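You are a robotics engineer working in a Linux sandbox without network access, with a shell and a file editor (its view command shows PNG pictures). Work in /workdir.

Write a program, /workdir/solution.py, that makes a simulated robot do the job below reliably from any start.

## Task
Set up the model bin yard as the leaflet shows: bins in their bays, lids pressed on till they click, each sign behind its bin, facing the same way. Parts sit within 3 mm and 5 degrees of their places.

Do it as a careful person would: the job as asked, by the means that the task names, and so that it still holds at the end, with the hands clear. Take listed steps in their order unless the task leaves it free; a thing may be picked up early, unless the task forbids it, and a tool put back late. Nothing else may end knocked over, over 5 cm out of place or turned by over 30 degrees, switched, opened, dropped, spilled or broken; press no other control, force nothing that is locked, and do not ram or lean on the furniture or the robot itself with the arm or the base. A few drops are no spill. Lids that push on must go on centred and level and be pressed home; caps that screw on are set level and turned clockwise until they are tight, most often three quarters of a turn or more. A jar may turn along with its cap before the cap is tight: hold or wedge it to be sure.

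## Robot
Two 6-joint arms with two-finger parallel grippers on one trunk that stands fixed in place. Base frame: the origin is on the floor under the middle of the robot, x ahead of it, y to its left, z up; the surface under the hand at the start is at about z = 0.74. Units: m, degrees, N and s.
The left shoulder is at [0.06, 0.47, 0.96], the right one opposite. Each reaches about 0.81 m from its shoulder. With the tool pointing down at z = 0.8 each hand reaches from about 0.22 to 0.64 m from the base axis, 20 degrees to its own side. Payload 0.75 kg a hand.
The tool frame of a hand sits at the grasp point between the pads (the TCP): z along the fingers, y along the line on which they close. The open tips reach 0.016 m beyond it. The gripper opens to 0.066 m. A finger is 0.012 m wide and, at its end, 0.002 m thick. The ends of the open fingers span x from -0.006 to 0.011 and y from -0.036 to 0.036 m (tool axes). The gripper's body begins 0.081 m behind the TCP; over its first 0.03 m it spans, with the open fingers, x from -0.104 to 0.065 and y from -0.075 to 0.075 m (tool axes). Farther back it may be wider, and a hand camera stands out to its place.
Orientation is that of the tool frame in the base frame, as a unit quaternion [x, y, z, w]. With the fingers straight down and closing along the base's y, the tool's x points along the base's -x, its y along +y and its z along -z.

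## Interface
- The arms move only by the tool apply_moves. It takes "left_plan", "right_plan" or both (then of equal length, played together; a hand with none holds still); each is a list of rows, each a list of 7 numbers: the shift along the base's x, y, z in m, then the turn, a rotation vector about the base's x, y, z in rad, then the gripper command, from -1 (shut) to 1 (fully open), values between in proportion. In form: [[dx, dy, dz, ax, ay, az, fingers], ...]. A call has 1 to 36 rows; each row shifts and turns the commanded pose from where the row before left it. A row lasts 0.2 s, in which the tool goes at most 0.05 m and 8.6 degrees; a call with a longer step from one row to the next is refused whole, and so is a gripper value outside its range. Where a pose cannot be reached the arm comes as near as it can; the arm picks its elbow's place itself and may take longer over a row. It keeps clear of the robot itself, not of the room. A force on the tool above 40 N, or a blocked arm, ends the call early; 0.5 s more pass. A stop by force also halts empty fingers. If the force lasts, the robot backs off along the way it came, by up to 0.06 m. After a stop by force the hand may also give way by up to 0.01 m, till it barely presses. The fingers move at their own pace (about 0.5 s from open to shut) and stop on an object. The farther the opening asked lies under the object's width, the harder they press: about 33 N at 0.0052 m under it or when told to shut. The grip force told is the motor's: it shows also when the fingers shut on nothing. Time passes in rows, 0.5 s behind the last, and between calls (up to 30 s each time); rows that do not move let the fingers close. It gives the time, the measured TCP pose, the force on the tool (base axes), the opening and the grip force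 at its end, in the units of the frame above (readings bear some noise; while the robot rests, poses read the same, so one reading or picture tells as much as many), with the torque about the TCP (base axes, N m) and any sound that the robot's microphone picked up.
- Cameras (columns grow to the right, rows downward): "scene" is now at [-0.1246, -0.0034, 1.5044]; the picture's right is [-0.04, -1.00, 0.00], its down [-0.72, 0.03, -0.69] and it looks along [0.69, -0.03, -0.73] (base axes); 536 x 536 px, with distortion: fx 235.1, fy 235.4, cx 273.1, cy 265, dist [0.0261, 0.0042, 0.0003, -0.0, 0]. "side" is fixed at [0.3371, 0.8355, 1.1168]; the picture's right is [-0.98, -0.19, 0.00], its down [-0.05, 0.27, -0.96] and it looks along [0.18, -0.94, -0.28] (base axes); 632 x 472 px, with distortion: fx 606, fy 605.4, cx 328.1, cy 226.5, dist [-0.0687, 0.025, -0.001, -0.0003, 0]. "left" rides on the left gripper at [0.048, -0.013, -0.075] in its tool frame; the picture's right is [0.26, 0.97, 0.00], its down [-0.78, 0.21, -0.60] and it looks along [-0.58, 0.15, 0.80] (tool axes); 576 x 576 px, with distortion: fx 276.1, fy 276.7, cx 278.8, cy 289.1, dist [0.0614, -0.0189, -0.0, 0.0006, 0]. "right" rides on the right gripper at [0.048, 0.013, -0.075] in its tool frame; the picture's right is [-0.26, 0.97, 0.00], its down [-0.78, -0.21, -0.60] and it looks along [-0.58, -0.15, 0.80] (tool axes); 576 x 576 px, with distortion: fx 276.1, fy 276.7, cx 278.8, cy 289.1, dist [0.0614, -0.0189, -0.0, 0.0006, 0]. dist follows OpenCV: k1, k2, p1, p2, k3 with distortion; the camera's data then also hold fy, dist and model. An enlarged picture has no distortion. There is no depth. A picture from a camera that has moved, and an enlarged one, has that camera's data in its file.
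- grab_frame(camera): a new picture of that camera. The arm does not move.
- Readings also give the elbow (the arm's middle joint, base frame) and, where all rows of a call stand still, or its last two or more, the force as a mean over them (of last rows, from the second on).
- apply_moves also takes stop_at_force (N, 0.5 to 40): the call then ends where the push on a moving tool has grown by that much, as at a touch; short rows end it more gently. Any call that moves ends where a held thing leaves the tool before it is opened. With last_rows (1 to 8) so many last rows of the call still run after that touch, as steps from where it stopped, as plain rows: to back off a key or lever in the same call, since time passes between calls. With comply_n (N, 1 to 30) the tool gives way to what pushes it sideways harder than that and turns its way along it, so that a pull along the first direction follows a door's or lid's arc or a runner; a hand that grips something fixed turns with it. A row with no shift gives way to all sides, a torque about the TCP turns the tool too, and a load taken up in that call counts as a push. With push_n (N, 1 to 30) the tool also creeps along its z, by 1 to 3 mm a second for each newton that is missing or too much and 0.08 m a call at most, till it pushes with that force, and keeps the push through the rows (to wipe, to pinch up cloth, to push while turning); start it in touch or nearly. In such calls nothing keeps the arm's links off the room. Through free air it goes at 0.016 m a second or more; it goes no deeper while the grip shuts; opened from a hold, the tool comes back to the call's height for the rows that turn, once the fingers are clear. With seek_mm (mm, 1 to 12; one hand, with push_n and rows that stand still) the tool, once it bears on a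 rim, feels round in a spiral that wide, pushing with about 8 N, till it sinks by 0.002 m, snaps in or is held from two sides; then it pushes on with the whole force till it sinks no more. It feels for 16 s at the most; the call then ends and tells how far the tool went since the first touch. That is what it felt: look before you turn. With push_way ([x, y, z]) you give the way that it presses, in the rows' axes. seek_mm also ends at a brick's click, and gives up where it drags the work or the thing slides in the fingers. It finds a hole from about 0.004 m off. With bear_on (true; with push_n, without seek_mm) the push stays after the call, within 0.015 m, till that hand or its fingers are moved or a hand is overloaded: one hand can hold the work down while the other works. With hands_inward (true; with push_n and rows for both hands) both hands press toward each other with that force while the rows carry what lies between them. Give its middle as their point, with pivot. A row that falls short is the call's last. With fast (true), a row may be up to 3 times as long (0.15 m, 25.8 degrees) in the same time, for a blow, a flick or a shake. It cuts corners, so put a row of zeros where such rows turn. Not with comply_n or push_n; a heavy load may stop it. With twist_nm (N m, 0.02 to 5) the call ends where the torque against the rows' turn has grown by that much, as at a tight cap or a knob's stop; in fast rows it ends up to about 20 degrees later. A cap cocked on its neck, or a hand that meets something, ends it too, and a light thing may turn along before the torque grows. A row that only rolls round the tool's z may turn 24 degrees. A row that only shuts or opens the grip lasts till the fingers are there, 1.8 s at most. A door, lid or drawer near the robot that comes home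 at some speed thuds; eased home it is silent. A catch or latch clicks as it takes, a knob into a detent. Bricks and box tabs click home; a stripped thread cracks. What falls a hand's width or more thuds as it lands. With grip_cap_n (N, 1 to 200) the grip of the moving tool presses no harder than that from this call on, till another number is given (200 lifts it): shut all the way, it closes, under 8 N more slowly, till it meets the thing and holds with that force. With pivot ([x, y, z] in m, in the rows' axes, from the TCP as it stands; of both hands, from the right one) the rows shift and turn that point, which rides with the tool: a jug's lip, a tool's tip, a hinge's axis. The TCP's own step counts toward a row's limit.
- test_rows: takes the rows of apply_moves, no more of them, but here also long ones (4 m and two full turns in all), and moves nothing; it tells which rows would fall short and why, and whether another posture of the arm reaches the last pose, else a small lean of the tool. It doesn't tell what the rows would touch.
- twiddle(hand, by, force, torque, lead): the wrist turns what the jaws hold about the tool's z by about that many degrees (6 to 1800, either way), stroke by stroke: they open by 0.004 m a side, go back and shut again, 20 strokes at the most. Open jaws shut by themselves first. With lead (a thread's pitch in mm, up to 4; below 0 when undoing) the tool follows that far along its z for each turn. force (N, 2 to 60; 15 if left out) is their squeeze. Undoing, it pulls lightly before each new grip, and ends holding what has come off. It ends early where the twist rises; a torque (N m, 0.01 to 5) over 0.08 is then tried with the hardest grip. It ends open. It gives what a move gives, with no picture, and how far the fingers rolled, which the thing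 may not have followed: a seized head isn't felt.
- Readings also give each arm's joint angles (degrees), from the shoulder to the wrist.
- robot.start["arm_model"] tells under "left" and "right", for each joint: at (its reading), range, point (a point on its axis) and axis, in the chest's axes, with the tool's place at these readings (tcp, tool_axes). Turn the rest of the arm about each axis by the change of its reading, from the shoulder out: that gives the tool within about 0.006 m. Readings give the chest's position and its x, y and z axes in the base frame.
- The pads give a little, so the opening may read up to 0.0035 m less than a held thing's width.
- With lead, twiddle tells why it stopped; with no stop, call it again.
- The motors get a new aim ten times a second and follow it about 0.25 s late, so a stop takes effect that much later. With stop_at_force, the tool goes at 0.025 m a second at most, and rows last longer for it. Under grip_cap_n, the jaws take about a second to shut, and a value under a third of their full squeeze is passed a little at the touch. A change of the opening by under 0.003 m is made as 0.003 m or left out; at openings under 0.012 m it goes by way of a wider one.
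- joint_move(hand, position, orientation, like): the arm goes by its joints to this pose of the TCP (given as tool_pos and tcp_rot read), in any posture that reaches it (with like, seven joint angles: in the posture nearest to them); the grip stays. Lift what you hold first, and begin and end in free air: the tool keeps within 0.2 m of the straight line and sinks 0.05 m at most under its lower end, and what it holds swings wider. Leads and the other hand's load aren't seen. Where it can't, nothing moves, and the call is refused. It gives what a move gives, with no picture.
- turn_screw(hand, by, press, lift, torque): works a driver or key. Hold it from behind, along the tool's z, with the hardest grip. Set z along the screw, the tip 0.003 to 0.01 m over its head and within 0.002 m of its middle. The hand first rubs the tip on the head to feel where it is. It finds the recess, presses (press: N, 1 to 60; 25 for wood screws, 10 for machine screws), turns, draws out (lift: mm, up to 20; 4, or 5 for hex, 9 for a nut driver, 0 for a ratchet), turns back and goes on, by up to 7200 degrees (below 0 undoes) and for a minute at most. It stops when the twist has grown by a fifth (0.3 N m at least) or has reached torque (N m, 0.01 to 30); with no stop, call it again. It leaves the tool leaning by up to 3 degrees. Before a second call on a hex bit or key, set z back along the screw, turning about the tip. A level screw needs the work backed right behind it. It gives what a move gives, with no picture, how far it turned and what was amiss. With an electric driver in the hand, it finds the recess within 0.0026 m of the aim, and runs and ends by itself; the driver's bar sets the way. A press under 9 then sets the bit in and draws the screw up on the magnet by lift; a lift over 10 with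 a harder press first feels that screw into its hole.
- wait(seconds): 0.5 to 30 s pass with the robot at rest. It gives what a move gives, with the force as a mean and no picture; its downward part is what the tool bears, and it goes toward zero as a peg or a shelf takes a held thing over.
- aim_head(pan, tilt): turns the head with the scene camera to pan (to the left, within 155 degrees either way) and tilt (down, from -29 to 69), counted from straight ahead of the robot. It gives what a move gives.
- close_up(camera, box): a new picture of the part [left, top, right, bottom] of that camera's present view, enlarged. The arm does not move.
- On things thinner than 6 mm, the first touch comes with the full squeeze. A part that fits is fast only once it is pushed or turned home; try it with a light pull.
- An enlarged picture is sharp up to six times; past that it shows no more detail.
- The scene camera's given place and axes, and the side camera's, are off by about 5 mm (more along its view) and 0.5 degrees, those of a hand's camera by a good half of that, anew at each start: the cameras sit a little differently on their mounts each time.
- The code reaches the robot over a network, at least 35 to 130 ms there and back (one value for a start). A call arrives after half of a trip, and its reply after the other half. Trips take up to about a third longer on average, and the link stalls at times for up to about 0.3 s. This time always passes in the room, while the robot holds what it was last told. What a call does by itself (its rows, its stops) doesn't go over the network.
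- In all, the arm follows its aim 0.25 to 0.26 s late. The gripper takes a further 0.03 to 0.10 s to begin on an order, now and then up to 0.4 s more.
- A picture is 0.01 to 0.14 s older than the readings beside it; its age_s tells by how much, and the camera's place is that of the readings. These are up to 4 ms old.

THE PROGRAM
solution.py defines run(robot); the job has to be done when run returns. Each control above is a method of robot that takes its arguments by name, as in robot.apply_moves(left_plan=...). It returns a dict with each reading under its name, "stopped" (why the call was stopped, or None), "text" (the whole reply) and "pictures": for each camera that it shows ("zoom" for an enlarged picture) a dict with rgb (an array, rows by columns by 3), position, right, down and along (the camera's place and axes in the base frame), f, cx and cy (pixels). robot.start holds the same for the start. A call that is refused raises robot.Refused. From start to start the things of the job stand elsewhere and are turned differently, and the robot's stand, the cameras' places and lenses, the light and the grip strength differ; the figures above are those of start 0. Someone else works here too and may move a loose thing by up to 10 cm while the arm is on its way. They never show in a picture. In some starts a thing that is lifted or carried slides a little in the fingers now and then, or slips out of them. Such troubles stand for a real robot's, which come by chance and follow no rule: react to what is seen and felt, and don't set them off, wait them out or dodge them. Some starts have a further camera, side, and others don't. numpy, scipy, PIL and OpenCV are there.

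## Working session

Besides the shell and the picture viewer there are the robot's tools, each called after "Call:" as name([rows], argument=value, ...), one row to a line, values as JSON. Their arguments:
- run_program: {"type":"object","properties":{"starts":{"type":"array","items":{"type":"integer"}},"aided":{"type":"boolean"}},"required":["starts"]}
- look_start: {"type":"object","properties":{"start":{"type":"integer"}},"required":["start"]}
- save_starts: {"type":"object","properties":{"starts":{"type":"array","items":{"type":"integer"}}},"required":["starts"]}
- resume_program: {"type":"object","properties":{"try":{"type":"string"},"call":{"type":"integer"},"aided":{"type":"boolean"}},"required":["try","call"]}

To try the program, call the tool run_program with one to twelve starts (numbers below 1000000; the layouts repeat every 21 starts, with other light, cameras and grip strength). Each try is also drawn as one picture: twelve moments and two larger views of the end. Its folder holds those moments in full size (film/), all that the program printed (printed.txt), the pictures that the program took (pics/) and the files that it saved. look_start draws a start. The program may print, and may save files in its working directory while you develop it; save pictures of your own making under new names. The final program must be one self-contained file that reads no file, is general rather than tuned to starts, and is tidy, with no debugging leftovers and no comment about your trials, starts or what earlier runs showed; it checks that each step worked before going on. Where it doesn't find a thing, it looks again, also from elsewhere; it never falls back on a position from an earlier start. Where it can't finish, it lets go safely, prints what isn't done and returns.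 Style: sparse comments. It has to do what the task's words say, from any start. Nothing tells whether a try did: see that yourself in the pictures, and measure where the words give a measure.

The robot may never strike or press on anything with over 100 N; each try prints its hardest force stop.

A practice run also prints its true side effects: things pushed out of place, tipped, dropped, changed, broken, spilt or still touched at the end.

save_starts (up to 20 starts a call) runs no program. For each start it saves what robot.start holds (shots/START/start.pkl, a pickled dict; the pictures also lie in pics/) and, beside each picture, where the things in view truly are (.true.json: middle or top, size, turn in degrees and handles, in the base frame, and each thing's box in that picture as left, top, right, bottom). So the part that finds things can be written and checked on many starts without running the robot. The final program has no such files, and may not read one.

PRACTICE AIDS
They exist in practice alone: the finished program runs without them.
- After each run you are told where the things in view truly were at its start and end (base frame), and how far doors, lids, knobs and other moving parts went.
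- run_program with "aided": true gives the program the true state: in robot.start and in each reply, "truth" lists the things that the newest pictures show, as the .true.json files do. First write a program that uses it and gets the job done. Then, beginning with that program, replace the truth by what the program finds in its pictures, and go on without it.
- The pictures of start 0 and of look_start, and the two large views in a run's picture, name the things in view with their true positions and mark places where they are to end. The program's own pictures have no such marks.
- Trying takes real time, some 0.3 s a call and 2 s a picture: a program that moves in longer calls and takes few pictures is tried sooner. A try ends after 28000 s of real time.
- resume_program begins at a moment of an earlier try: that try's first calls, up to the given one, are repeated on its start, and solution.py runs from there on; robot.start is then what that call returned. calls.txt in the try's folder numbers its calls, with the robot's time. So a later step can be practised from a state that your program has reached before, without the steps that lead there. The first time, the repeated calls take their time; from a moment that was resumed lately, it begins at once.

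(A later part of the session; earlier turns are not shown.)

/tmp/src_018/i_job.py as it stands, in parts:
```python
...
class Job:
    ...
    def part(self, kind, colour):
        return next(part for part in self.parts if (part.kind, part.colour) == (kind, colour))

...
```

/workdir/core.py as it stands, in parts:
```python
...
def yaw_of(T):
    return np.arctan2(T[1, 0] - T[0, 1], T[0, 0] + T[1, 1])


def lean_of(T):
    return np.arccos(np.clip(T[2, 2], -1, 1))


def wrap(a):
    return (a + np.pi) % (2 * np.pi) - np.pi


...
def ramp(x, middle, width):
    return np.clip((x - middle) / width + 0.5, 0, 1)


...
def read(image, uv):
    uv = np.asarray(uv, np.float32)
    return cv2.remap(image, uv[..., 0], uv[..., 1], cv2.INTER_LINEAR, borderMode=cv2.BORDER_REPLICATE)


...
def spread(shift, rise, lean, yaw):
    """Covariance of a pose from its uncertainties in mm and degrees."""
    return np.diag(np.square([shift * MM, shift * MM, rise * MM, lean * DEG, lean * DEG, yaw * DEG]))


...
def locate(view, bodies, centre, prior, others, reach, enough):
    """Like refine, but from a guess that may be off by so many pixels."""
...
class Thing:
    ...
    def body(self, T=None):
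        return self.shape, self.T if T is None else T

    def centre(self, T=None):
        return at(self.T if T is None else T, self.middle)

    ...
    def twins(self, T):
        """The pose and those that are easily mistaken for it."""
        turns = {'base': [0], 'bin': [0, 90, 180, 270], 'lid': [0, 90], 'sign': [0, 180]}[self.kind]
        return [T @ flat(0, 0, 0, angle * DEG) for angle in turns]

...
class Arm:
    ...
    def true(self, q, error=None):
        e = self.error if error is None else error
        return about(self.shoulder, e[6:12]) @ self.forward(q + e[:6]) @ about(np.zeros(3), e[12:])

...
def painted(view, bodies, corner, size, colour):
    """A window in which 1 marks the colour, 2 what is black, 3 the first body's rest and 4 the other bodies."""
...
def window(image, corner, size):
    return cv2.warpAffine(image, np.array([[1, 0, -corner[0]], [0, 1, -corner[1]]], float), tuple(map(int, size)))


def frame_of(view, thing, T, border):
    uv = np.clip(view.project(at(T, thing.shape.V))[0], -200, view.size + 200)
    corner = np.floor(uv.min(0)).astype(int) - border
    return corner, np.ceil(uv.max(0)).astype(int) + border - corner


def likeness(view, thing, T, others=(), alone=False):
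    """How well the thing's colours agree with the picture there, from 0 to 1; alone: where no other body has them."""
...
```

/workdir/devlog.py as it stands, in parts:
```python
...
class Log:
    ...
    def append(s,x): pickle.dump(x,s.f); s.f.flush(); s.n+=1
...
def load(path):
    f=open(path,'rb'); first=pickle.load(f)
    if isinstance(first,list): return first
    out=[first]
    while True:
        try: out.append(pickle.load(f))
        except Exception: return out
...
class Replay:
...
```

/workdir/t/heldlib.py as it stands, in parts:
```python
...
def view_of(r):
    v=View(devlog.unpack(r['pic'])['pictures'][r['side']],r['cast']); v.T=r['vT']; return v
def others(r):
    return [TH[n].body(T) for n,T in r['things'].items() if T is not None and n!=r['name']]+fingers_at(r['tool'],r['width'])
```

```bash
cd /workdir && grep -v "^\S* \S*     ->\|check " runs/029_start134/trace.txt | awk '/TAKE/{f=1} f{print}' | grep -v "   base \|hover" | cut -c1-150 | awk '/TAKE .* lid/{exit} {print}' | head -190
```

```text
[86 138s] TAKE green bin True 23.73303912229879 [ 0.     0.174 -0.985] 0.047
[89 144s]    green bin 0.1 15 0.17 [ 9.6 -3.6  2.6  0.  -0.  -0.9]
[89 144s]    green bin 0.1 16 0.21 [-2.8 22.4  1.1 -0.  -0.1  2.2]
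[89 144s]    green bin 0.09 15 0.15 [10.4 -4.6  2.3  0.  -0.   2.5]
[89 144s]    green bin 0.08 16 0.2 [-2.8 22.4  1.1 -0.  -0.1  2.2]
[89 144s]    green bin 0.39 48 0.8 [42.1 27.   5.9  4.9 -1.   6. ]
[89 144s]    green bin 0.33 46 0.57 [ 20.4  33.4  22.4   6.2 -10.7  10. ]
[89 144s]    green bin 0.31 45 0.59 [ 21.9  31.9  19.9   4.  -12.7   9.6]
[89 144s]    green bin 0.29 43 0.7 [ 33.1  33.2  13.6   6.4 -16.4  10.3]
[89 144s] TROUBLE the green bin is not where it was 
[96 153s] find base 0.96
[98 158s] mend 0.9727891156462585 858 [-9.558  1.544  2.033  0.021  0.12   0.815]
[98 158s] refit 0.74 
[98 158s] refit 0.87 
[98 158s] refit 0.35 
[98 158s] refit 0.55 
[98 158s] refit 0.73 
[98 158s] refit 0.92 
[98 158s] refit 0.59 
[98 158s] refit 0.28 
[98 158s] refit 0.34 
[98 158s] refit 0.34 
[98 158s] refit 0.32 
[98 158s] survey red bin 0.78 
[98 158s] survey green bin 0.83 
[98 158s] survey blue lid 0.92 
[98 158s] survey green lid 0.96 
[98 158s] survey blue sign 0.74 
[98 158s] survey yellow sign 0.79 
[98 158s] survey red sign 0.87 
[98 158s] survey green sign 0.83 
[98 158s] TAKE yellow bin True 20.7978139721129 [ 0.    -0.342 -0.94 ] 0.047
[100 173s]    yellow bin 0.83 144 0.9 [-0.7  0.1  0.4 -0.1  0.  -0.1]
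[100 173s]    yellow bin 0.6 116 0.82 [ 0.  -1.6  1.7  0.8 -0.1 -0.1]
[100 173s]    yellow bin 0.87 142 0.89 [-0.6  0.5  0.2  0.3 -0.1 -0. ]
[100 173s]    yellow bin 0.7 118 0.82 [-2.  -0.6  1.5  0.5 -0.6 -0.1]
[100 173s]    blue bin 0.58 46 0.94 [-1.  -0.5  1.2  0.1 -0.3  0.4]
[100 173s] TAKE yellow bin True 20.93629575419483 [ 0.     0.423 -0.906] 0.047
[102 177s]    yellow bin 0.88 139 0.92 [ 0.2 -0.3  0.1  0.1 -0.2  0. ]
[102 177s]    yellow bin 0.61 95 0.87 [ 0.4  1.2 -3.1 -0.5 -0.3  0. ]
[102 177s]    yellow bin 0.85 134 0.93 [ 0.1 -0.7  0.3 -0.1 -0.1 -0.1]
[102 177s]    yellow bin 0.59 105 0.86 [ 0.7 -2.4  1.4  0.7 -0.  -0.2]
[102 177s]    blue bin 0.64 52 0.93 [ 0.1 -0.5  0.1 -0.1 -0.  -0.3]
[104 181s]    yellow bin 0.88 160 0.93 [-0.1  0.2  0.2 -0.1  0.  -0. ]
[104 181s]    yellow bin 0.53 98 0.85 [-1.  -0.8  1.1 -0.3 -1.7 -0.2]
[104 181s]    yellow bin 0.83 150 0.93 [-0.1  0.1  0.4 -0.2  0.1 -0.1]
[104 181s]    yellow bin 0.58 119 0.86 [ 0.5 -1.7  1.3  0.5 -0.  -0.2]
[108 187s] grip yellow bin 0.0467 [-1.1  2.1 -1.8  0.3  0.2  0. ]
[110 188s]    yellow bin 0.82 173 0.96 [-0.5  0.3  0.9  0.6  1.5  0.3]
[112 193s]    yellow bin 0.77 164 0.96 [-0.   0.1  0.1  0.   0.   0.3]
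[114 195s]    yellow bin 0.82 173 0.98 [-0.1 -0.   0.2 -0.  -0.1 -0.2]
[114 195s] above [ 0.1  0.2 14.7 -0.2 -0.1 -0.4]
[115 197s] enter [ 1.9 -0.9  8.1 -0.1 -0.7 -1.3] [ 0.9 -1.   8.8]
[116 198s] enter [ 4.5 -1.4  7.1 -0.  -1.2 -1.9] [-0.1  2.1 14. ]
[118 200s]    yellow bin 0.57 127 0.95 [-3.9  0.8 -0.2 -1.   1.9 -1.2]
[120 202s]    yellow bin 0.59 133 0.94 [-1.5  0.4 -0.1 -0.6 -2.2 -0.3]
[120 202s] above [-0.4 -0.2 15.2 -0.5 -2.1 -0.9]
[123 205s]    yellow bin 0.59 133 0.94 [ 0.1 -0.2 -0.2  0.1  0.  -0.3]
[123 205s] above [-0.1  0.5 15.5  0.2  0.1 -0. ]
[124 207s] enter [0.9 1.1 6.4 0.2 0.3 0.1] [ 0.8 -2.2  3.9]
[125 209s] down [ 6.7 -0.1  3.6 -0.5 -0.7  0.6] [ 2.5  0.2 10. ]
[126 210s] down [ 5.1 -0.4  2.5 -0.4 -0.6  0.3] [ 4.7  0.  12.5]
[127 210s]    yellow bin 0.43 87 0.93 [-1.9  0.3 -0.  -1.   2.7  0.2]
[127 210s]    yellow bin 0.61 117 0.96 [ 2.4 -0.9 -0.2  0.7  3.2 -1.1]
[127 210s]    yellow bin 0.44 88 0.93 [-1.9  0.3  0.  -1.   2.7  0.2]
[127 210s]    yellow bin 0.47 93 0.94 [-0.6 -0.1 -0.3 -1.3 10.6 -0.5]
[127 210s]    yellow bin 0.87 184 0.99 [ 3.9 -0.9 -0.   1.4  3.1  1.4]
[127 210s] seen [-3.4 -0.6  4.5  1.  12.6  1.7]
[129 213s]    yellow bin 0.84 178 0.98 [-0.1 -0.   0.  -0.1  0.4 -0. ]
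[131 215s]    yellow bin 0.85 181 0.98 [-0.3  0.   0.3  0.  -0.3 -0.2]
[131 215s] above [-0.9  0.  15.1  0.2 -0.2 -0.9]
[134 220s] enter [ 3.3 -0.7  8.2  0.2 -0.6  0. ] [0.1 2.  8.1]
[135 221s] enter [ 6.2 -0.8  7.4 -0.  -1.  -0.2] [-0.1  3.7 11.7]
[137 222s]    yellow bin 0.92 176 0.98 [-0.9  0.1  0.2  0.1  4.6 -0.5]
[139 224s]    yellow bin 0.92 180 0.98 [ 0.   0.   0.  -0.1  0.1 -0. ]
[139 224s] above [-0.9 -0.8 14.5  0.   0.4  0. ]
[144 232s] enter [ 4.2 -0.6  7.5 -0.1 -0.5 -0.5] [ 0.4  2.  10.1]
[145 233s] enter [ 4.4 -0.1  5.7  0.  -0.9 -0.4] [ 1.8  3.1 10.3]
[146 234s] down [ 7.3  0.4  5.   0.  -0.9 -0.4] [ 6.4 -1.1 14.5]
[147 234s]    yellow bin 0.72 125 0.98 [-2.6 -0.   2.1  0.1  6.4 -0.6]
[147 234s] seen [-1.3 -0.1  7.2  0.1  5.6 -0.9]
[149 236s]    yellow bin 0.92 165 0.97 [ 0.  -0.1 -0.6  0.2  1.7 -0.4]
[152 240s]    yellow bin 0.92 165 0.98 [ 0.1  0.1 -0.1  0.   0.1  0.4]
[152 240s] above [-3.3  4.6 12.1  0.9  0.5  0.3]
[155 243s]    yellow bin 0.92 165 0.97 [ 0.1  0.  -0.  -0.   0.1  0.1]
[155 243s] above [ 1.  -0.3 16.8 -0.   0.1 -0. ]
[162 253s] enter [ 4.7  0.6  7.7  0.2 -0.3  0.1] [-0.3  6.   9.6]
[163 254s] enter [ 6.7 -0.2  6.3  0.  -0.9 -0.1] [0.4 4.5 9.2]
[164 256s] down [ 8.  -0.6  4.5 -0.3 -0.9  0.3] [ 5.6 -1.5 12.1]
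[165 256s]    yellow bin 0.91 174 0.98 [-2.   0.2  1.1  0.6 10.2 -0.3]
[165 256s] seen [-2.9 -0.2  5.8  0.4  9.4  0. ]
[167 258s]    yellow bin 0.89 173 0.97 [ 0.1  0.1 -0.   0.   0.6  0.2]
[170 261s]    yellow bin 0.88 170 0.97 [-0.  -0.1  0.   0.  -0.1 -0.2]
[170 261s] above [ 2.4  0.6 18.8 -0.1  0.  -0.2]
[175 268s] enter [ 1.7 -2.6  9.9 -0.4 -0.8 -0.6] [-1.5  6.3  9.7]
[176 270s] enter [ 4.6 -4.3  9.7 -0.9 -1.7 -0.4] [-3.7  7.2 15.7]
[178 271s]    yellow bin 0.88 170 0.97 [-0.5  0.   0.3  0.1  2.3  0.1]
[181 274s]    yellow bin 0.89 172 0.97 [ 0.   0.  -0.   0.   0.   0.1]
[181 274s] above [-0.6 -0.7 15.9 -0.   0.2 -0.3]
[185 280s] enter [ 2.7  1.6  8.2  0.4 -0.4  0.3] [-0.7  4.7 10.7]
[186 282s] enter [ 5.2  1.6  5.4  0.5 -1.1  0.4] [ 0.2  3.4 12. ]
[187 282s]    yellow bin 0.69 119 0.94 [-1.3  0.1 -2.1  0.3  7.6 -0.3]
[187 282s] seen [-0.2  1.8  3.4  0.9  6.6  0. ]
[189 283s]    yellow bin 0.74 140 0.95 [ 0.2  0.1 -0.9 -0.4  1.3  0.2]
[189 283s] TROUBLE the place of the yellow bin is out of reach 
[195 290s] find base 0.95
[197 294s] mend 0.9729425028184893 863 [-0.847 -0.037 -0.804  0.024 -0.087 -0.046]
[197 294s] refit 0.79 
[199 302s]    yellow bin 0.76 136 0.93 [-0.  -0.6  3.9 -0.1  0.1  0.4]
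[207 312s] LEFT yellow bin 
[207 312s] TAKE yellow bin True 22.819935645062166 [ 0.    -0.174 -0.985] 0.047
[211 325s]    yellow bin 0.58 106 0.7 [  1.6  -1.6 -19.2   0.2   0.3  -0.7]
[211 325s]    yellow bin 0.42 87 0.64 [  3.6  -1.  -15.1  -1.    0.   -0.6]
[211 325s]    yellow bin 0.94 146 0.74 [  0.6  -2.8 -25.3   0.2   0.5  -0.7]
[211 325s]    blue bin 0.72 124 0.87 [ 1.1 -0.2 -1.6  0.2  0.5  0. ]
[211 325s]    green bin 0.75 54 0.88 [ 2.2 -4.6  0.1  0.2 -0.1  1.5]
[211 325s] TAKE yellow bin True 22.024762653421483 [ 0.    -0.174 -0.985] 0.047
[213 334s]    yellow bin 0.96 172 0.83 [ 0.5  0.6 -0.5  0.4  0.3 -0.3]
[213 334s]    blue bin 0.63 44 0.94 [-0.7  0.3  1.4 -0.1 -0.4  0.5]
[215 337s]    yellow bin 0.93 182 0.84 [-0.2 -0.  -0.4 -0.1  0.   0. ]
[218 341s] grip yellow bin 0.0462 [ 0.4  0.   0.9  0.3 -0.5  0.3]
[220 342s]    yellow bin 0.84 205 0.88 [-0.2 -0.1  0.5 -0.3  0.1 -0.3]
[223 353s]    yellow bin 0.8 195 0.79 [-0.  -0.   0.1 -0.2  0.2  0.5]
[226 356s]    yellow bin 0.73 179 0.78 [ 0.1 -0.   0.   0.  -0.1  0.1]
[226 356s] above [-0.4  1.6 14.3  0.1 -0.1 -0.5]
[229 361s] enter [-0.2 -0.4  5.4 -0.1 -0.  -0.1] [-0.4  0.   5. ]
[230 362s] down [-0.6 -1.8  0.3  0.1 -0.   0.2] [ 1.3 -1.3  2.1]
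[231 362s]    yellow bin 0.67 141 0.8 [-0.  -0.  -0.1 -0.  -0.1 -0.1]
[231 362s] seen [ 0.5 -1.   0.1  0.1 -0.1  0. ]
[234 365s]    yellow bin 0.76 115 0.74 [ 0.7 -0.9 -0.6 -0.1 -0.5  0.1]
[234 365s]    yellow bin 0.75 114 0.74 [ 0.3 -0.2 -0.6 -0.2 -0.4 -0. ]
[234 365s] judged [ 1.2 -1.  -0.6 -0.1 -0.5  0.1]
[234 365s] PLACED yellow bin True [0. 0. 0. 0. 0. 0.]
[234 365s] TAKE green bin True 19.37331871728537 [-0.     0.423 -0.906] 0.047
[237 371s]    green bin 0.83 182 0.89 [ 0.1  1.3  0.5 -0.  -0.2 -0.2]
[237 371s]    green bin 0.56 126 0.75 [-0.9  0.3  4.9  0.1  0.1 -0.1]
[237 371s]    green bin 0.74 157 0.83 [ 0.1  1.4  0.5  0.1 -0.  -0.1]
[237 371s]    green bin 0.57 126 0.75 [-0.9  0.3  4.9  0.1  0.1 -0.1]
[239 374s]    green bin 0.85 197 0.89 [ 0.3 -0.2  0.1 -0.1 -0.   0. ]
[239 374s]    green bin 0.58 128 0.75 [ 2.4 -1.4 -4.1  0.1  0.2  0.1]
[239 374s]    green bin 0.72 163 0.83 [ 0.3 -0.1  0.1 -0.   0.1  0.1]
[239 374s]    green bin 0.59 127 0.75 [-0.5 -1.3  4.2  0.   0.1  0.1]
[241 377s] grip green bin 0.0466 [-1.4  1.3 -0.2 -0.2  0.3  0.3]
[243 378s]    green bin 0.75 217 0.84 [ 0.4 -0.4 -0.1 -0.4  0.1 -0.2]
[245 383s]    green bin 0.84 242 0.93 [-0.1  0.1  0.1  0.1  0.4 -0.1]
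[248 386s]    green bin 0.81 234 0.92 [ 0.2 -0.1 -0.  -0.1 -0.8  0.1]
[248 386s] above [ 0.2 -1.1 15.1 -0.6 -0.3 -0.1]
[255 396s] enter [-1.2 -0.1  5.5 -0.2  0.   0.2] [ 0.4 -2.6  3.2]
[256 398s] down [-0.2 -0.9  0.1 -0.3 -0.1  0.1] [-0.6 -0.2  4.8]
[257 398s]    green bin 0.8 231 0.91 [-0.1 -0.  -0.1 -0.1  0.2  0. ]
[257 398s] seen [ 0.3 -0.   0.1 -0.4  0.1 -0. ]
[260 400s]    green bin 0.98 199 0.91 [-0.2 -0.  -0.   0.  -0.  -0.2]
[260 400s] judged [-0.2 -0.  -0.   0.  -0.  -0.2]
[260 400s] PLACED green bin True [0. 0. 0. 0. 0. 0.]
[260 400s] TAKE blue bin True 14.017910749838892 [-0.066 -0.342 -0.937] 0.04766666666666666
[263 407s]    blue bin 0.89 190 0.87 [ 0.2  0.8 -0.5  0.1  0.4 -0.1]
[263 407s]    blue bin 0.64 114 0.75 [ 0.3  0.5  3.7  1.3  0.7 -0.1]
[263 407s]    blue bin 0.72 158 0.77 [ 0.3  0.8 -0.6  0.2  0.2 -0.2]
[263 407s]    blue bin 0.51 117 0.74 [ 0.7  0.1  3.7  0.4 -0.4 -0.2]
[263 407s]    red bin 0.84 27 0.68 [-0.9 -0.1  1.5  0.   0.   0. ]
[265 410s]    blue bin 0.8 179 0.85 [ 0.1 -0.3 -0.1 -0.1  0.3 -0. ]
[265 410s]    blue bin 0.65 123 0.75 [ 1.4 -0.7  0.5  0.   0.  -0.2]
[265 410s]    blue bin 0.66 151 0.78 [ 0.2 -0.3 -0.2 -0.  -0.  -0.1]
[265 410s]    blue bin 0.53 123 0.74 [ 1.4 -0.7  0.5  0.   0.  -0.2]
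[267 414s] grip blue bin 0.0467 [-2.   1.2  0.5  0.4  0.4  0.4]
[269 415s]    blue bin 0.68 166 0.84 [-0.2  0.5  0.  -0.9 -0.7  0.1]
[271 422s]    blue bin 0.8 195 0.96 [ 0.1  0.   0.1 -0.   0.   0.1]
[274 425s]    blue bin 0.86 210 0.98 [-0.1 -0.2  0.1 -0.4  0.2 -0.1]
[274 425s] above [-6.   2.7 13.  -0.2  0.8 -0.2]
[276 427s]    blue bin 0.85 209 0.97 [ 0.   0.  -0.   0.1  0.   0.1]
[276 427s] above [ 0.2 -0.  15.5  0.1  0.1  0.3]
[277 428s] enter [ 0.5 -0.8  4.7 -0.  -0.2 -0.1] [0.4 0.3 3.6]
[278 430s] down [ 0.6 -0.  -0.4 -0.1 -0.2 -0.2] [ 2.4 -0.9  7.5]
[279 430s]    blue bin 0.87 213 0.98 [ 0.1 -0.   0.1 -0.1 -0.2 -0.1]
[279 430s] seen [ 0.6 -0.1 -0.3 -0.3 -0.4 -0.2]
[282 433s]    blue bin 0.92 183 0.97 [ 0.5  0.4 -0.3 -0.  -0.6 -0.3]
[282 433s] judged [ 1.   0.3 -0.3 -0.  -0.6 -0.3]
[282 433s] PLACED blue bin True [0. 0. 0. 0. 0. 0.]
[282 433s] TAKE red bin True 2.292603173688546 [ 0.226 -0.574 -0.787] 0.049666666666666665
[285 439s]    red bin 0.72 126 0.81 [-0.  -1.6 -0.3  0.3  0.5  0.2]
[285 439s]    red bin 0.6 106 0.77 [ 2.5 -4.3 -1.3 -1.  -0.6 -1.1]
[285 439s]    red bin 0.72 107 0.77 [ 0.7 -2.6 -0.7 -0.  -0.  -0.3]
[285 439s]    red bin 0.63 101 0.81 [ 2.3 -4.2 -1.3 -1.3 -0.3 -0.6]
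[287 442s]    red bin 0.68 135 0.8 [ 0.1  0.  -0.  -0.1  0.1 -0.3]
[287 442s]    red bin 0.52 109 0.77 [ 2.5 -2.1 -0.7 -1.3 -1.1 -1.5]
[287 442s]    red bin 0.64 108 0.76 [ 0.6 -0.6 -0.3 -0.3 -0.3 -0.4]
[287 442s]    red bin 0.55 103 0.8 [ 2.  -1.6 -0.7 -1.5 -0.6 -0.7]
[291 449s] grip red bin 0.0467 [-0.2  1.  -1.6  0.3  0.6  0.1]
[293 450s]    red bin 0.7 178 0.82 [ -1.8  -1.5   4.7   4.2 -11.   -0.1]
[295 457s]    red bin 0.74 186 0.95 [-0.   0.  -0.1 -0.  -0.1 -0.1]
```

```bash
cd /workdir && ./py t/rep.py 029_start134 used 100 102 110 114 2>&1 | tail -3; grep -n "yellow bin" runs/029_start134/trace.txt | head -12 | cut -c1-150; sed -n '/^def likeness/,/^def /p' src/f_find.py
```

```text
the base slipped out
the green bin is not where it was
done
10:[12 19s] survey yellow bin 0.88 
90:[98 158s] check yellow bin 0.52
118:[98 158s] TAKE yellow bin True 20.7978139721129 [ 0.    -0.342 -0.94 ] 0.047
119:[100 173s]    yellow bin 0.83 144 0.9 [-0.7  0.1  0.4 -0.1  0.  -0.1]
120:[100 173s]    yellow bin 0.6 116 0.82 [ 0.  -1.6  1.7  0.8 -0.1 -0.1]
121:[100 173s]    yellow bin 0.87 142 0.89 [-0.6  0.5  0.2  0.3 -0.1 -0. ]
122:[100 173s]    yellow bin 0.7 118 0.82 [-2.  -0.6  1.5  0.5 -0.6 -0.1]
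126:[100 173s] TAKE yellow bin True 20.93629575419483 [ 0.     0.423 -0.906] 0.047
127:[102 177s]    yellow bin 0.88 139 0.92 [ 0.2 -0.3  0.1  0.1 -0.2  0. ]
128:[102 177s]    yellow bin 0.61 95 0.87 [ 0.4  1.2 -3.1 -0.5 -0.3  0. ]
129:[102 177s]    yellow bin 0.85 134 0.93 [ 0.1 -0.7  0.3 -0.1 -0.1 -0.1]
130:[102 177s]    yellow bin 0.59 105 0.86 [ 0.7 -2.4  1.4  0.7 -0.  -0.2]
def likeness(view, thing, T, others=(), alone=False):
    """How well the thing's colours agree with the picture there, from 0 to 1; alone: where no other body has them."""
    corner, size = frame_of(view, thing, T, 12)
    marks = painted(view, [thing.body(T), *others], corner, size, thing.colour)
    seen = window(np.ones(view.size[::-1], np.float32), corner, size) > 0
    tint, black = window(view.tint(thing.colour), corner, size), window(view.tint('black'), corner, size)
    own, wheels = (marks == 1) & seen, (marks == 2) & seen
    near = cv2.dilate(own.astype(np.uint8), np.ones((17, 17))).astype(bool) & ~own & (marks != 4)
    if alone:
        own &= ~claimed(view, others, corner, size, thing.colour)
    # deep shade tells little about the colour
    lit = 1 - 0.75 * black * (1 - tint)
    return (tint[own].sum() + 2 * black[wheels].sum()) / (lit[own].sum() + 2 * wheels.sum() + tint[near].sum() + 30)


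def patches(tint, colour, least):
```

View /tmp/m.png

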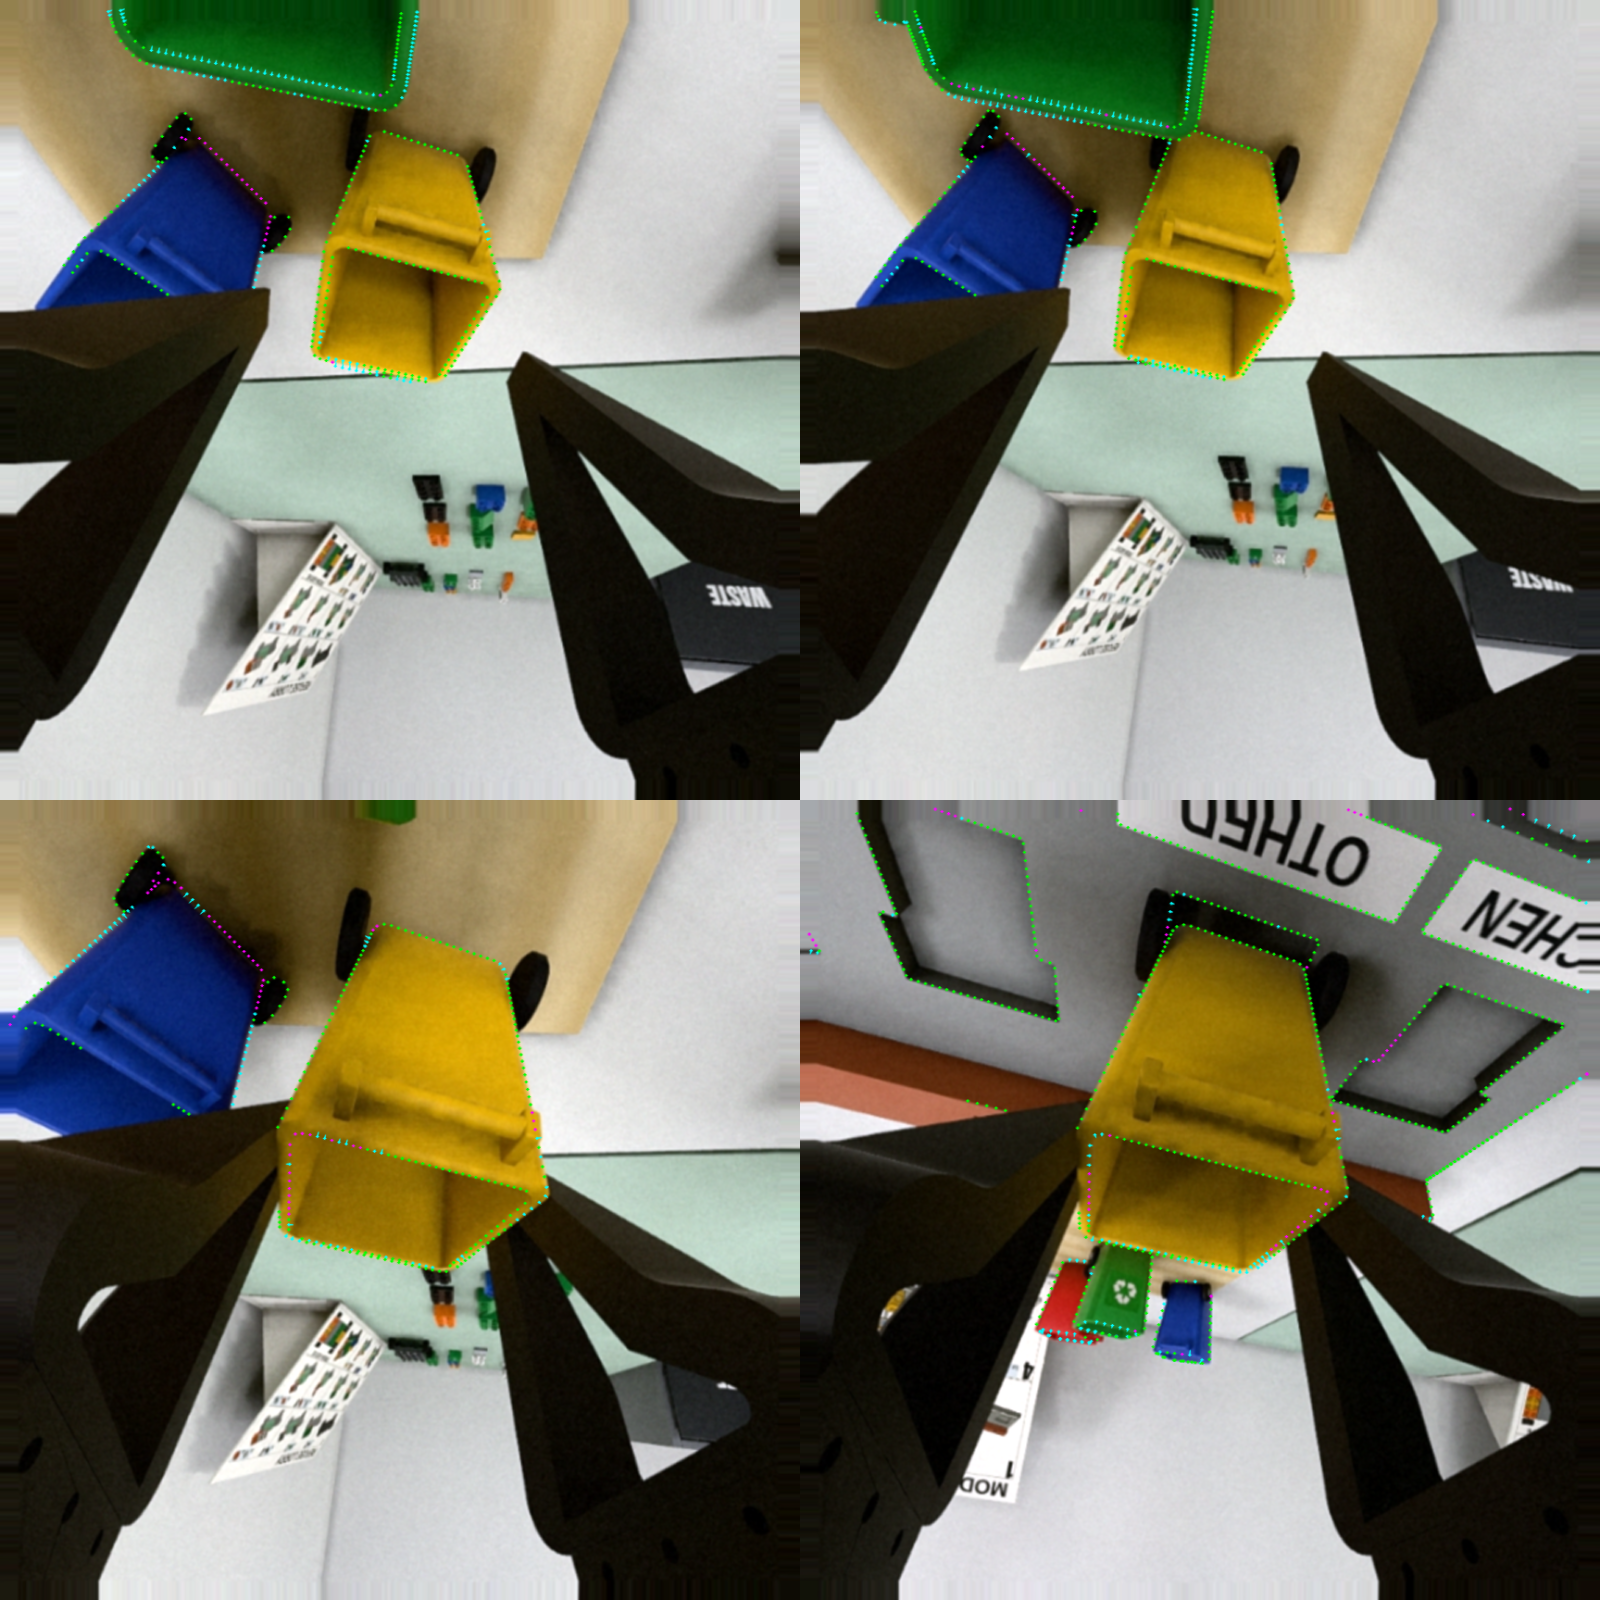

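```bash
cd /workdir && mkdir -p /tmp/loose && cat > t/dumploose.py <<'EOF'
"""dumploose.py run: replays and saves the inputs of see_loose for bins"""
import sys,devlog,numpy as np,pickle
run=sys.argv[1]
rp=devlog.Replay(run)
src=open(rp.dir+'/core_used.py').read()
ns={'__name__':'core'}; exec(compile(src,'core_used.py','exec'),ns)
ns['trace']=lambda *a:None; ns['miss']=lambda th:''; ns['print']=lambda *a:None
out=[]; old=ns['Sight'].see_loose
def see_loose(s,arm,view,part,reach):
    rec=dict(i=rp.i,pic=rp.calls[rp.i][2],side=arm.side,cast=view.cast,vT=view.T,tool=arm.tool,width=arm.width,name=part.name,reach=reach,
             things={t.name:t.T for t in [s.base]+s.parts},taken=part.taken_from is not None)
    ok=old(s,arm,view,part,reach)
    rec['after']=part.T; rec['ok']=ok; out.append(rec)
    return ok
ns['Sight'].see_loose=see_loose
oldstep=ns['Job'].step
def step(s,todo):
    if todo[0].kind!='bin': raise devlog.End('lids')
    return oldstep(s,todo)
ns['Job'].step=step
try: ns['run'](rp)
except devlog.End as e: print(run,e,len(out))
pickle.dump(out,open(f'/tmp/loose/{run}.pkl','wb'))
EOF
sed -n 20,84p runs/029_start134/trace.txt | grep -v "     ->" | cut -c1-170; sed -n '1,/^def patches/p' src/f_find.py; ls shots | tr '\n' ' '; ls shots/8 shots/8/pics
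```

```text
[12 19s] survey green sign 0.83 
[12 19s] base off [-199.105  287.442    0.       0.       0.    -110.148]
[12 19s] slide right [-20.     58.     28.333] [ 0.     0.276 -0.961] 25 38
[15 38s]   base right 0.94 597 [-0.7  0.7  0.6 -0.1 -0.1 -0.1]
[17 40s]   base right 0.91 534 [ 0.   0.3 -0.   0.1 -0.  -0. ]
[19 43s] grip base 0.0312 [-0.9 -1.2 -0.  -0.2  0.2  0.1]
[22 46s]   track 0.99 0  0.0315 [15.4  6.1 -7.4] [ 5.6  4.8 -5.4  2.1  1.7  6.7]
[24 48s]   track 0.99 6  0.0347 [ -6.6 -12.   -2.4] [12.2  3.5 -6.8  0.8  3.1 13.5]
[25 50s]    ! ['stopped in row 1 (right hand): the held thing left the tool; the commanded pose is now the measured one']
[25 50s] TROUBLE the base slipped out
[29 55s]   base right 0.84 617 [ 1.4 15.   0.1 -0.1 -0.  -2.9]
[29 55s] base off [-166.451  227.31     0.       0.       0.     -85.23 ]
[29 55s] slide left [-20.  58.  25.] [ 0.5    0.    -0.866] 21 34
[32 65s]   base left 0.94 427 [ 5.5 -1.3 -2.1  2.2  1.1 -1.9]
[34 68s]   base left 0.97 455 [-1.2  0.7 -2.7  0.6 -0.   0.2]
[36 71s]   base left 0.96 389 [-1.9 -0.7  0.2 -0.  -0.   0.2]
[39 77s]   base left 0.96 351 [ 1.7  0.1  0.5  0.   0.  -0.2]
[41 78s]   base left 0.96 339 [ 0.2  0.2  0.2 -0.  -0.  -0. ]
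[45 84s] grip base 0.0278 [ 1.6 -0.   3.  -0.  -0.3 -0.1]
[48 87s]   track 0.98 0  0.0285 [ 13.5 -17.5 -13.4] [ 5.1  1.  -0.7  0.4 -1.8  3.4]
[50 89s]   track 0.97 0  0.0317 [ 11.4 -11.3 -12.9] [10.6 -0.9 -3.4  1.7 -2.8  8.2]
[52 92s]   track 0.92 0  0.0318 [ 17.6 -15.6 -19. ] [ 0.8  2.2 -9.5  5.4 -2.7 -0.7]
[53 94s]    ! ['stopped in row 5 (left hand): the force on the tool passed its limit at 40 N (the readings are from after the stop); the commanded pose is now the measure
[54 94s]   track 0.94 0  0.0317 [-0.9  0.3  1.1] [ 0.2  2.5 -7.2  4.5 -1.3 -1. ]
[59 101s]   base left 0.96 595 [-0.6  0.1  0.7 -0.1  0.1 -0.1]
[59 101s] base off [-29.559 145.68    0.      0.      0.     -7.621]
[59 101s] slide left [  0. -25.  11.] [ 0.  0. -1.] 16 16
[62 108s]   base left 0.9 676 [ 0.3 -0.9  0.  -0.2 -0.   0. ]
[64 110s]   base left 0.93 657 [ 0.1  0.5 -0.  -0.1 -0.   0. ]
[66 113s] grip base 0.0394 [ 0.3 -0.2 -0.3  0.1  0.  -0.2]
[69 115s]   track 0.96 0  0.0395 [  6.4 -15.9  -9.3] [ 0.   0.2 -0.7 -0.2 -0.8  0.1]
[71 117s]   track 0.94 0  0.0395 [  5.1 -13.1 -12.5] [-0.2 -0.2 -2.1  0.2  0.1 -0.5]
[73 120s]   track 0.95 0  0.0394 [  7.5  -9.9 -12.7] [-0.5 -0.1 -3.2 -0.1  0.5 -0.2]
[75 121s]   track 0.96 0  0.0394 [ 1.1 -2.6 -3. ] [ 0.1  0.1  0.1  0.1 -0.   0. ]
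[80 126s]   base left 0.92 671 [-0.   0.   0.4 -0.   0.1 -0.1]
[80 126s] base off [1.187 1.276 0.    0.    0.    2.685]
[82 128s]   base left 0.92 666 [ 0.2  0.1  0.4 -0.   0.   0.1]
[84 132s]   base left 0.92 574 [-0.4  0.6 -0.  -0.1  0.   0. ]
[86 138s]   base left 0.99 764 [ 0.1 -0.6  0.4 -0.  -0.  -0. ]
[86 138s] TAKE green bin True 23.73303912229879 [ 0.     0.174 -0.985] 0.047
[89 144s]    green bin 0.1 15 0.17 [ 9.6 -3.6  2.6  0.  -0.  -0.9]
[89 144s]    green bin 0.1 16 0.21 [-2.8 22.4  1.1 -0.  -0.1  2.2]
[89 144s]    green bin 0.09 15 0.15 [10.4 -4.6  2.3  0.  -0.   2.5]
[89 144s]    green bin 0.08 16 0.2 [-2.8 22.4  1.1 -0.  -0.1  2.2]
[89 144s]    green bin 0.39 48 0.8 [42.1 27.   5.9  4.9 -1.   6. ]
[89 144s]    green bin 0.33 46 0.57 [ 20.4  33.4  22.4   6.2 -10.7  10. ]
[89 144s]    green bin 0.31 45 0.59 [ 21.9  31.9  19.9   4.  -12.7   9.6]
[89 144s]    green bin 0.29 43 0.7 [ 33.1  33.2  13.6   6.4 -16.4  10.3]
[89 144s] TROUBLE the green bin is not where it was 
[96 153s] find base 0.96


# ---------------------------------------------------------------- finding things on the table

def plan_view(wide, tiles):
    """The scene camera's pictures joined into one that looks straight down, a pixel to a millimetre."""
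    eye = wide.T[:3, 3]
    rows, columns = np.round((FIELD[1] - FIELD[0]) / MM).astype(int)
    corners = np.float32([[0, 0], [columns, 0], [columns, rows], [0, rows]])
    ground = np.c_[FIELD[1] - MM * corners[:, ::-1], np.full(4, TABLE)]

    def laid(view, image):
        H = cv2.getPerspectiveTransform(view.project(ground)[0].astype(np.float32), corners)
        return cv2.warpPerspective(image, H, (int(columns), int(rows)))

    rgb = laid(wide, wide.raw)
    brightness = rgb.mean(2)
    for tile in tiles:
        covered = laid(tile, np.ones(tile.size[::-1], np.float32)) > 0.999
        if covered.any():
            sharp = laid(tile, tile.raw)[covered]
            rgb[covered] = sharp * (brightness[covered].mean() / sharp.mean())
    cy, cx = (FIELD[1] - eye[:2]) / MM + 0.5
    return View({'rgb': rgb, 'position': eye, 'right': [0, -1, 0], 'down': [-1, 0, 0], 'along': -UP,
                 'f': (eye[2] - TABLE) / MM, 'cx': cx, 'cy': cy}, wide.cast)


def painted(view, bodies, corner, size, colour):
    """A window in which 1 marks the colour, 2 what is black, 3 the first body's rest and 4 the other bodies."""
    canvas = np.zeros(size[::-1], np.uint8)
    layers = []
    for number, (shape, T) in enumerate(bodies):
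        uv, depth = view.project(at(T, shape.V))
        for ids, _, kind in shape.solids:
            if depth[ids].min() > 0.005:
                mark = 4 if number else 1 if kind == colour else 2 if kind == 'black' else 3
                layers.append((norm(at(T, shape.V[ids].mean(0)) - view.T[:3, 3]) + 0.2 * (kind == 'dark'), uv[ids], mark))
    for _, points, mark in sorted(layers, key=lambda layer: -layer[0]):
        cv2.fillConvexPoly(canvas, cv2.convexHull(np.round((points - corner) * 16).astype(np.int32)), mark, shift=4)
    shape, T = bodies[0]
    sight = at(inv(T), view.T[:3, 3])
    panel = [a for a, _, kind, normal in shape.lines if kind == 'pale' and normal @ (sight - shape.V[a]) > 0]
    if panel:
        points = view.project(at(T, shape.V[panel]))[0]
        cv2.fillConvexPoly(canvas, cv2.convexHull(np.round((points - corner) * 16).astype(np.int32)), 3, shift=4)
    return canvas


def claimed(view, bodies, corner, size, colour):
    """Where in a window the bodies account for the colour."""
    mask = np.zeros(size[::-1], bool)
    for shape, T in bodies:
        if any(kind == colour for _, _, kind in shape.solids):
            mask |= painted(view, [(shape, T)], corner, size, colour) == 1
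    return mask


def window(image, corner, size):
    return cv2.warpAffine(image, np.array([[1, 0, -corner[0]], [0, 1, -corner[1]]], float), tuple(map(int, size)))


def frame_of(view, thing, T, border):
    uv = np.clip(view.project(at(T, thing.shape.V))[0], -200, view.size + 200)
    corner = np.floor(uv.min(0)).astype(int) - border
    return corner, np.ceil(uv.max(0)).astype(int) + border - corner


def likeness(view, thing, T, others=(), alone=False):
    """How well the thing's colours agree with the picture there, from 0 to 1; alone: where no other body has them."""
    corner, size = frame_of(view, thing, T, 12)
    marks = painted(view, [thing.body(T), *others], corner, size, thing.colour)
    seen = window(np.ones(view.size[::-1], np.float32), corner, size) > 0
    tint, black = window(view.tint(thing.colour), corner, size), window(view.tint('black'), corner, size)
    own, wheels = (marks == 1) & seen, (marks == 2) & seen
    near = cv2.dilate(own.astype(np.uint8), np.ones((17, 17))).astype(bool) & ~own & (marks != 4)
    if alone:
        own &= ~claimed(view, others, corner, size, thing.colour)
    # deep shade tells little about the colour
    lit = 1 - 0.75 * black * (1 - tint)
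    return (tint[own].sum() + 2 * black[wheels].sum()) / (lit[own].sum() + 2 * wheels.sum() + tint[near].sum() + 30)


def patches(tint, colour, least):
0 1 10 11 12 13 14 15 16 17 18 19 2 20 21 22 23 24 25 26 27 28 29 3 30 31 32 33 34 35 36 37 38 39 4 5 6 7 8 9 shots/8:
pics
start.pkl

shots/8/pics:
000_left.json
000_left.png
000_left.true.json
000_right.json
000_right.png
000_right.true.json
000_scene.json
000_scene.png
000_scene.true.json
000_side.json
000_side.png
000_side.true.json
```

```bash
cd /workdir && (ls -d runs/029_* runs/028_* runs/024_* runs/023_* runs/022_*[3-9] runs/022_start11* | xargs -n1 basename | timeout 570 xargs -P2 -n1 ./py t/dumploose.py 2>&1 | tail -50)
```

```text
022_start104 lids 8
022_start103 lids 9
022_start105 lids 9
022_start106 lids 8
022_start107 lids 8
022_start108 lids 15
022_start109 lids 9
022_start110 lids 8
022_start111 lids 8
023_start100 lids 9
023_start101 lids 10
023_start102 lids 8
023_start107 lids 8
023_start112 lids 10
023_start113 lids 13
023_start114 lids 11
023_start115 lids 8
024_start116 lids 9
024_start117 lids 9
024_start118 lids 8
024_start119 lids 9
024_start120 lids 8
024_start121 lids 10
024_start122 lids 8
```

```bash
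cd /workdir && (ls -d runs/029_* runs/028_* runs/024_start123 | xargs -n1 basename | timeout 570 xargs -P2 -n1 ./py t/dumploose.py 2>&1 | tail -50); ls runs/029_start134/film | head -20; ls runs/029_start134/pics | head -30 | tr '\n' ' '
```

```text
024_start123 lids 8
028_start127 lids 8
028_start140 lids 11
028_start134 lids 14
028_start148 lids 8
028_start155 lids 11
028_start176 lids 10
028_start197 lids 11
028_start218 lids 13
029_start107 lids 9
029_start100 lids 8
029_start114 lids 8
029_start121 lids 10
029_start134 lids 13
029_start239 lids 17
029_start240 lids 9
029_start249 lids 10
00_0s.png
01_48s.png
02_77s.png
03_114s.png
04_173s.png
05_215s.png
06_290s.png
07_361s.png
08_509s.png
09_705s.png
10_783s.png
11_875s.png
000_left.json 000_left.png 000_right.json 000_right.png 000_scene.json 000_scene.png 000_side.json 000_side.png 003_scene.json 003_scene.png 004_zoom.json 004_zoom.png 005_zoom.json 005_zoom.png 006_zoom.json 006_zoom.png 009_right.json 009_right.png 011_right.json 011_right.png 014_right.json 014_right.png 018_right.json 018_right.png 020_right.json 020_right.png 026_right.json 026_right.png 029_right.json 029_right.png 
```

View /workdir/runs/029_start134/film.png

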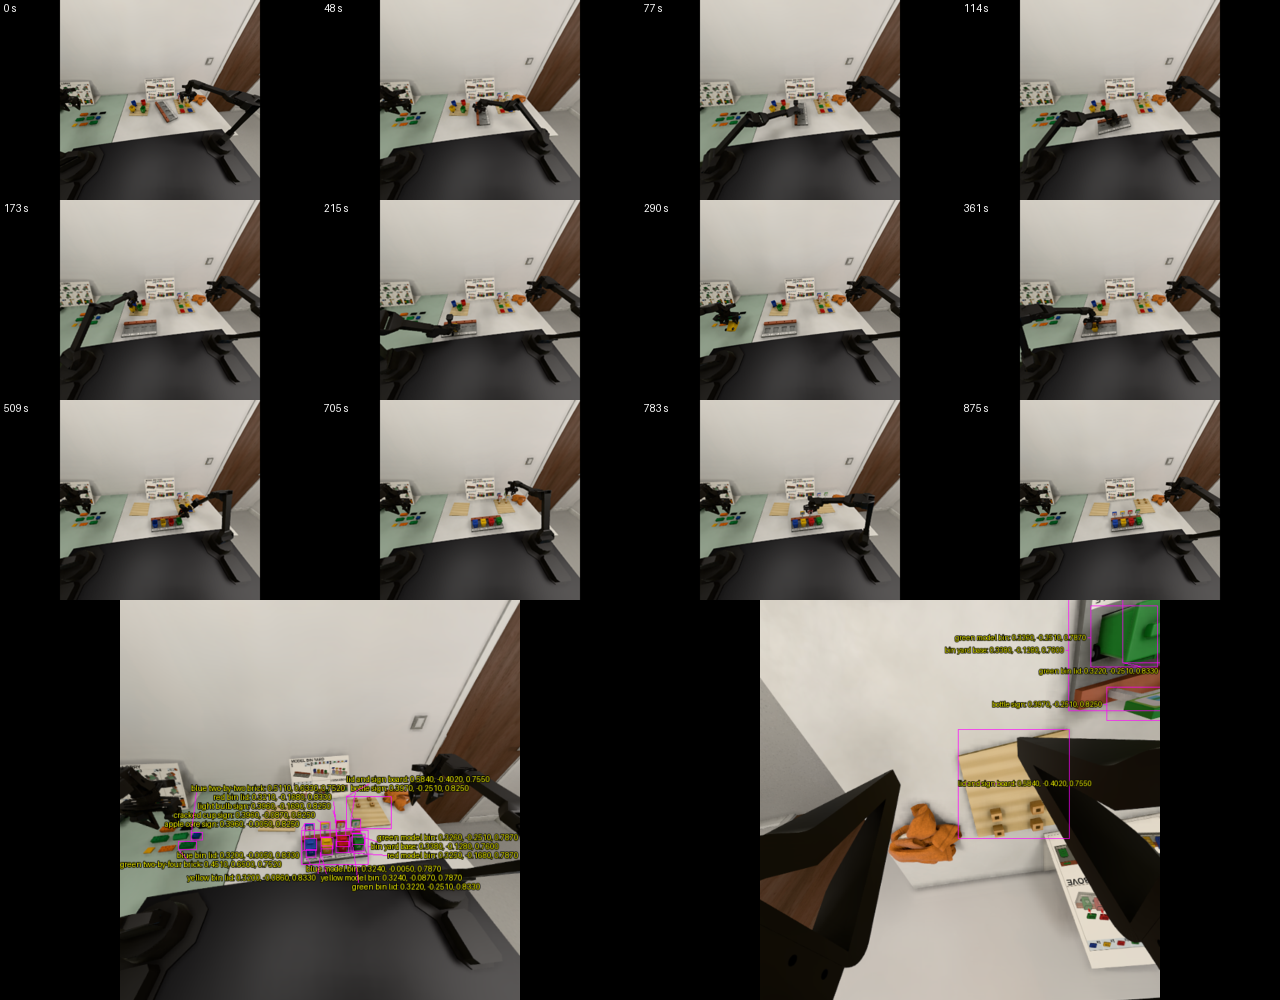

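```bash
cd /workdir && head -c 600 shots/8/pics/000_scene.true.json; echo; cat > t/loosetest.py <<'EOF'
from t.heldlib import *
import json
def truth(start):
    out={}
    for f in glob.glob(f'/workdir/shots/{start%21}/pics/*.true.json'):
        t=json.load(open(f)); t=t['things'] if isinstance(t,dict) else t
        for x in t: out[x['name']]=x
    return out
def wheel_score(view,thing,T,oth,level):
    corner,size=frame_of(view,thing,T,12)
    marks=painted(view,[thing.body(T),*oth],corner,size,thing.colour)
    seen=window(np.ones(view.size[::-1],np.float32),corner,size)>0
    dark=window(ramp(-view.hsv[...,2],-level*view.white,0.1*view.white).astype(np.float32),corner,size)
    w=(marks==2)&seen
    return dark[w].sum(),w.sum(),((marks==1)&seen).sum()
rows=[]
for f in sorted(glob.glob('/tmp/loose/*.pkl'))[int(sys.argv[1])::2]:
    start=int(f[-7:-4]); tr=truth(start)
    for r in pickle.load(open(f,'rb')):
        if not r['ok'] or r['taken'] or lean_of(r['after'])>10*DEG: continue
        th=TH[r['name']]; yaw=tr[th.colour+' model bin']['yaw']
        v=view_of(r); oth=others(r)
        tw=th.twins(r['after']); k=int(np.argmin([abs(wrap(yaw_of(T)-yaw*DEG)) for T in tw]))
        dev=wrap(yaw_of(tw[k])-yaw*DEG)/DEG
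        res=[]
        for j in range(4):
            T=tw[(k+j)%4]
            fit=locate(v,[th.body(T)],th.centre(T),spread(6,3,0.7,4),oth,0,0.6); T=fit.D@T
            res.append((fit.share,likeness(v,th,T,oth),fit.count,*wheel_score(v,th,T,oth,0.25),wheel_score(v,th,T,oth,0.17)[0]))
        rows.append((f[-16:-4],r['i'],th.colour,k,dev,np.array(res)))
pickle.dump(rows,open(f'/tmp/looserows{sys.argv[1]}.pkl','wb'))
EOF
time (./py t/loosetest.py 0 & ./py t/loosetest.py 1; wait)
```

```text
{"time_s": 0.0, "things": [{"name": "bin yard base", "centre": [0.529, -0.143, 0.76], "size": [0.336, 0.144, 0.04], "yaw": 20.0, "tilt": 0, "foot_top_z": [0.74, 0.78], "box": [266, 282, 329, 348]}, {"name": "blue model bin", "centre": [0.648, 0.252, 0.786], "size": [0.052, 0.06, 0.076], "yaw": 118.0, "tilt": 0, "foot_top_z": [0.748, 0.824], "box": [202, 279, 218, 298]}, {"name": "apple core sign", "centre": [0.69, -0.352, 0.815], "size": [0.046, 0.012, 0.13], "yaw": -90.0, "tilt": 0, "foot_top_z": [0.75, 0.88], "box": [327, 263, 339, 282]}, {"name": "yellow model bin", "centre": [0.562, 0.257,
real	2m13.520s
user	4m6.318s
sys	0m0.739s
```

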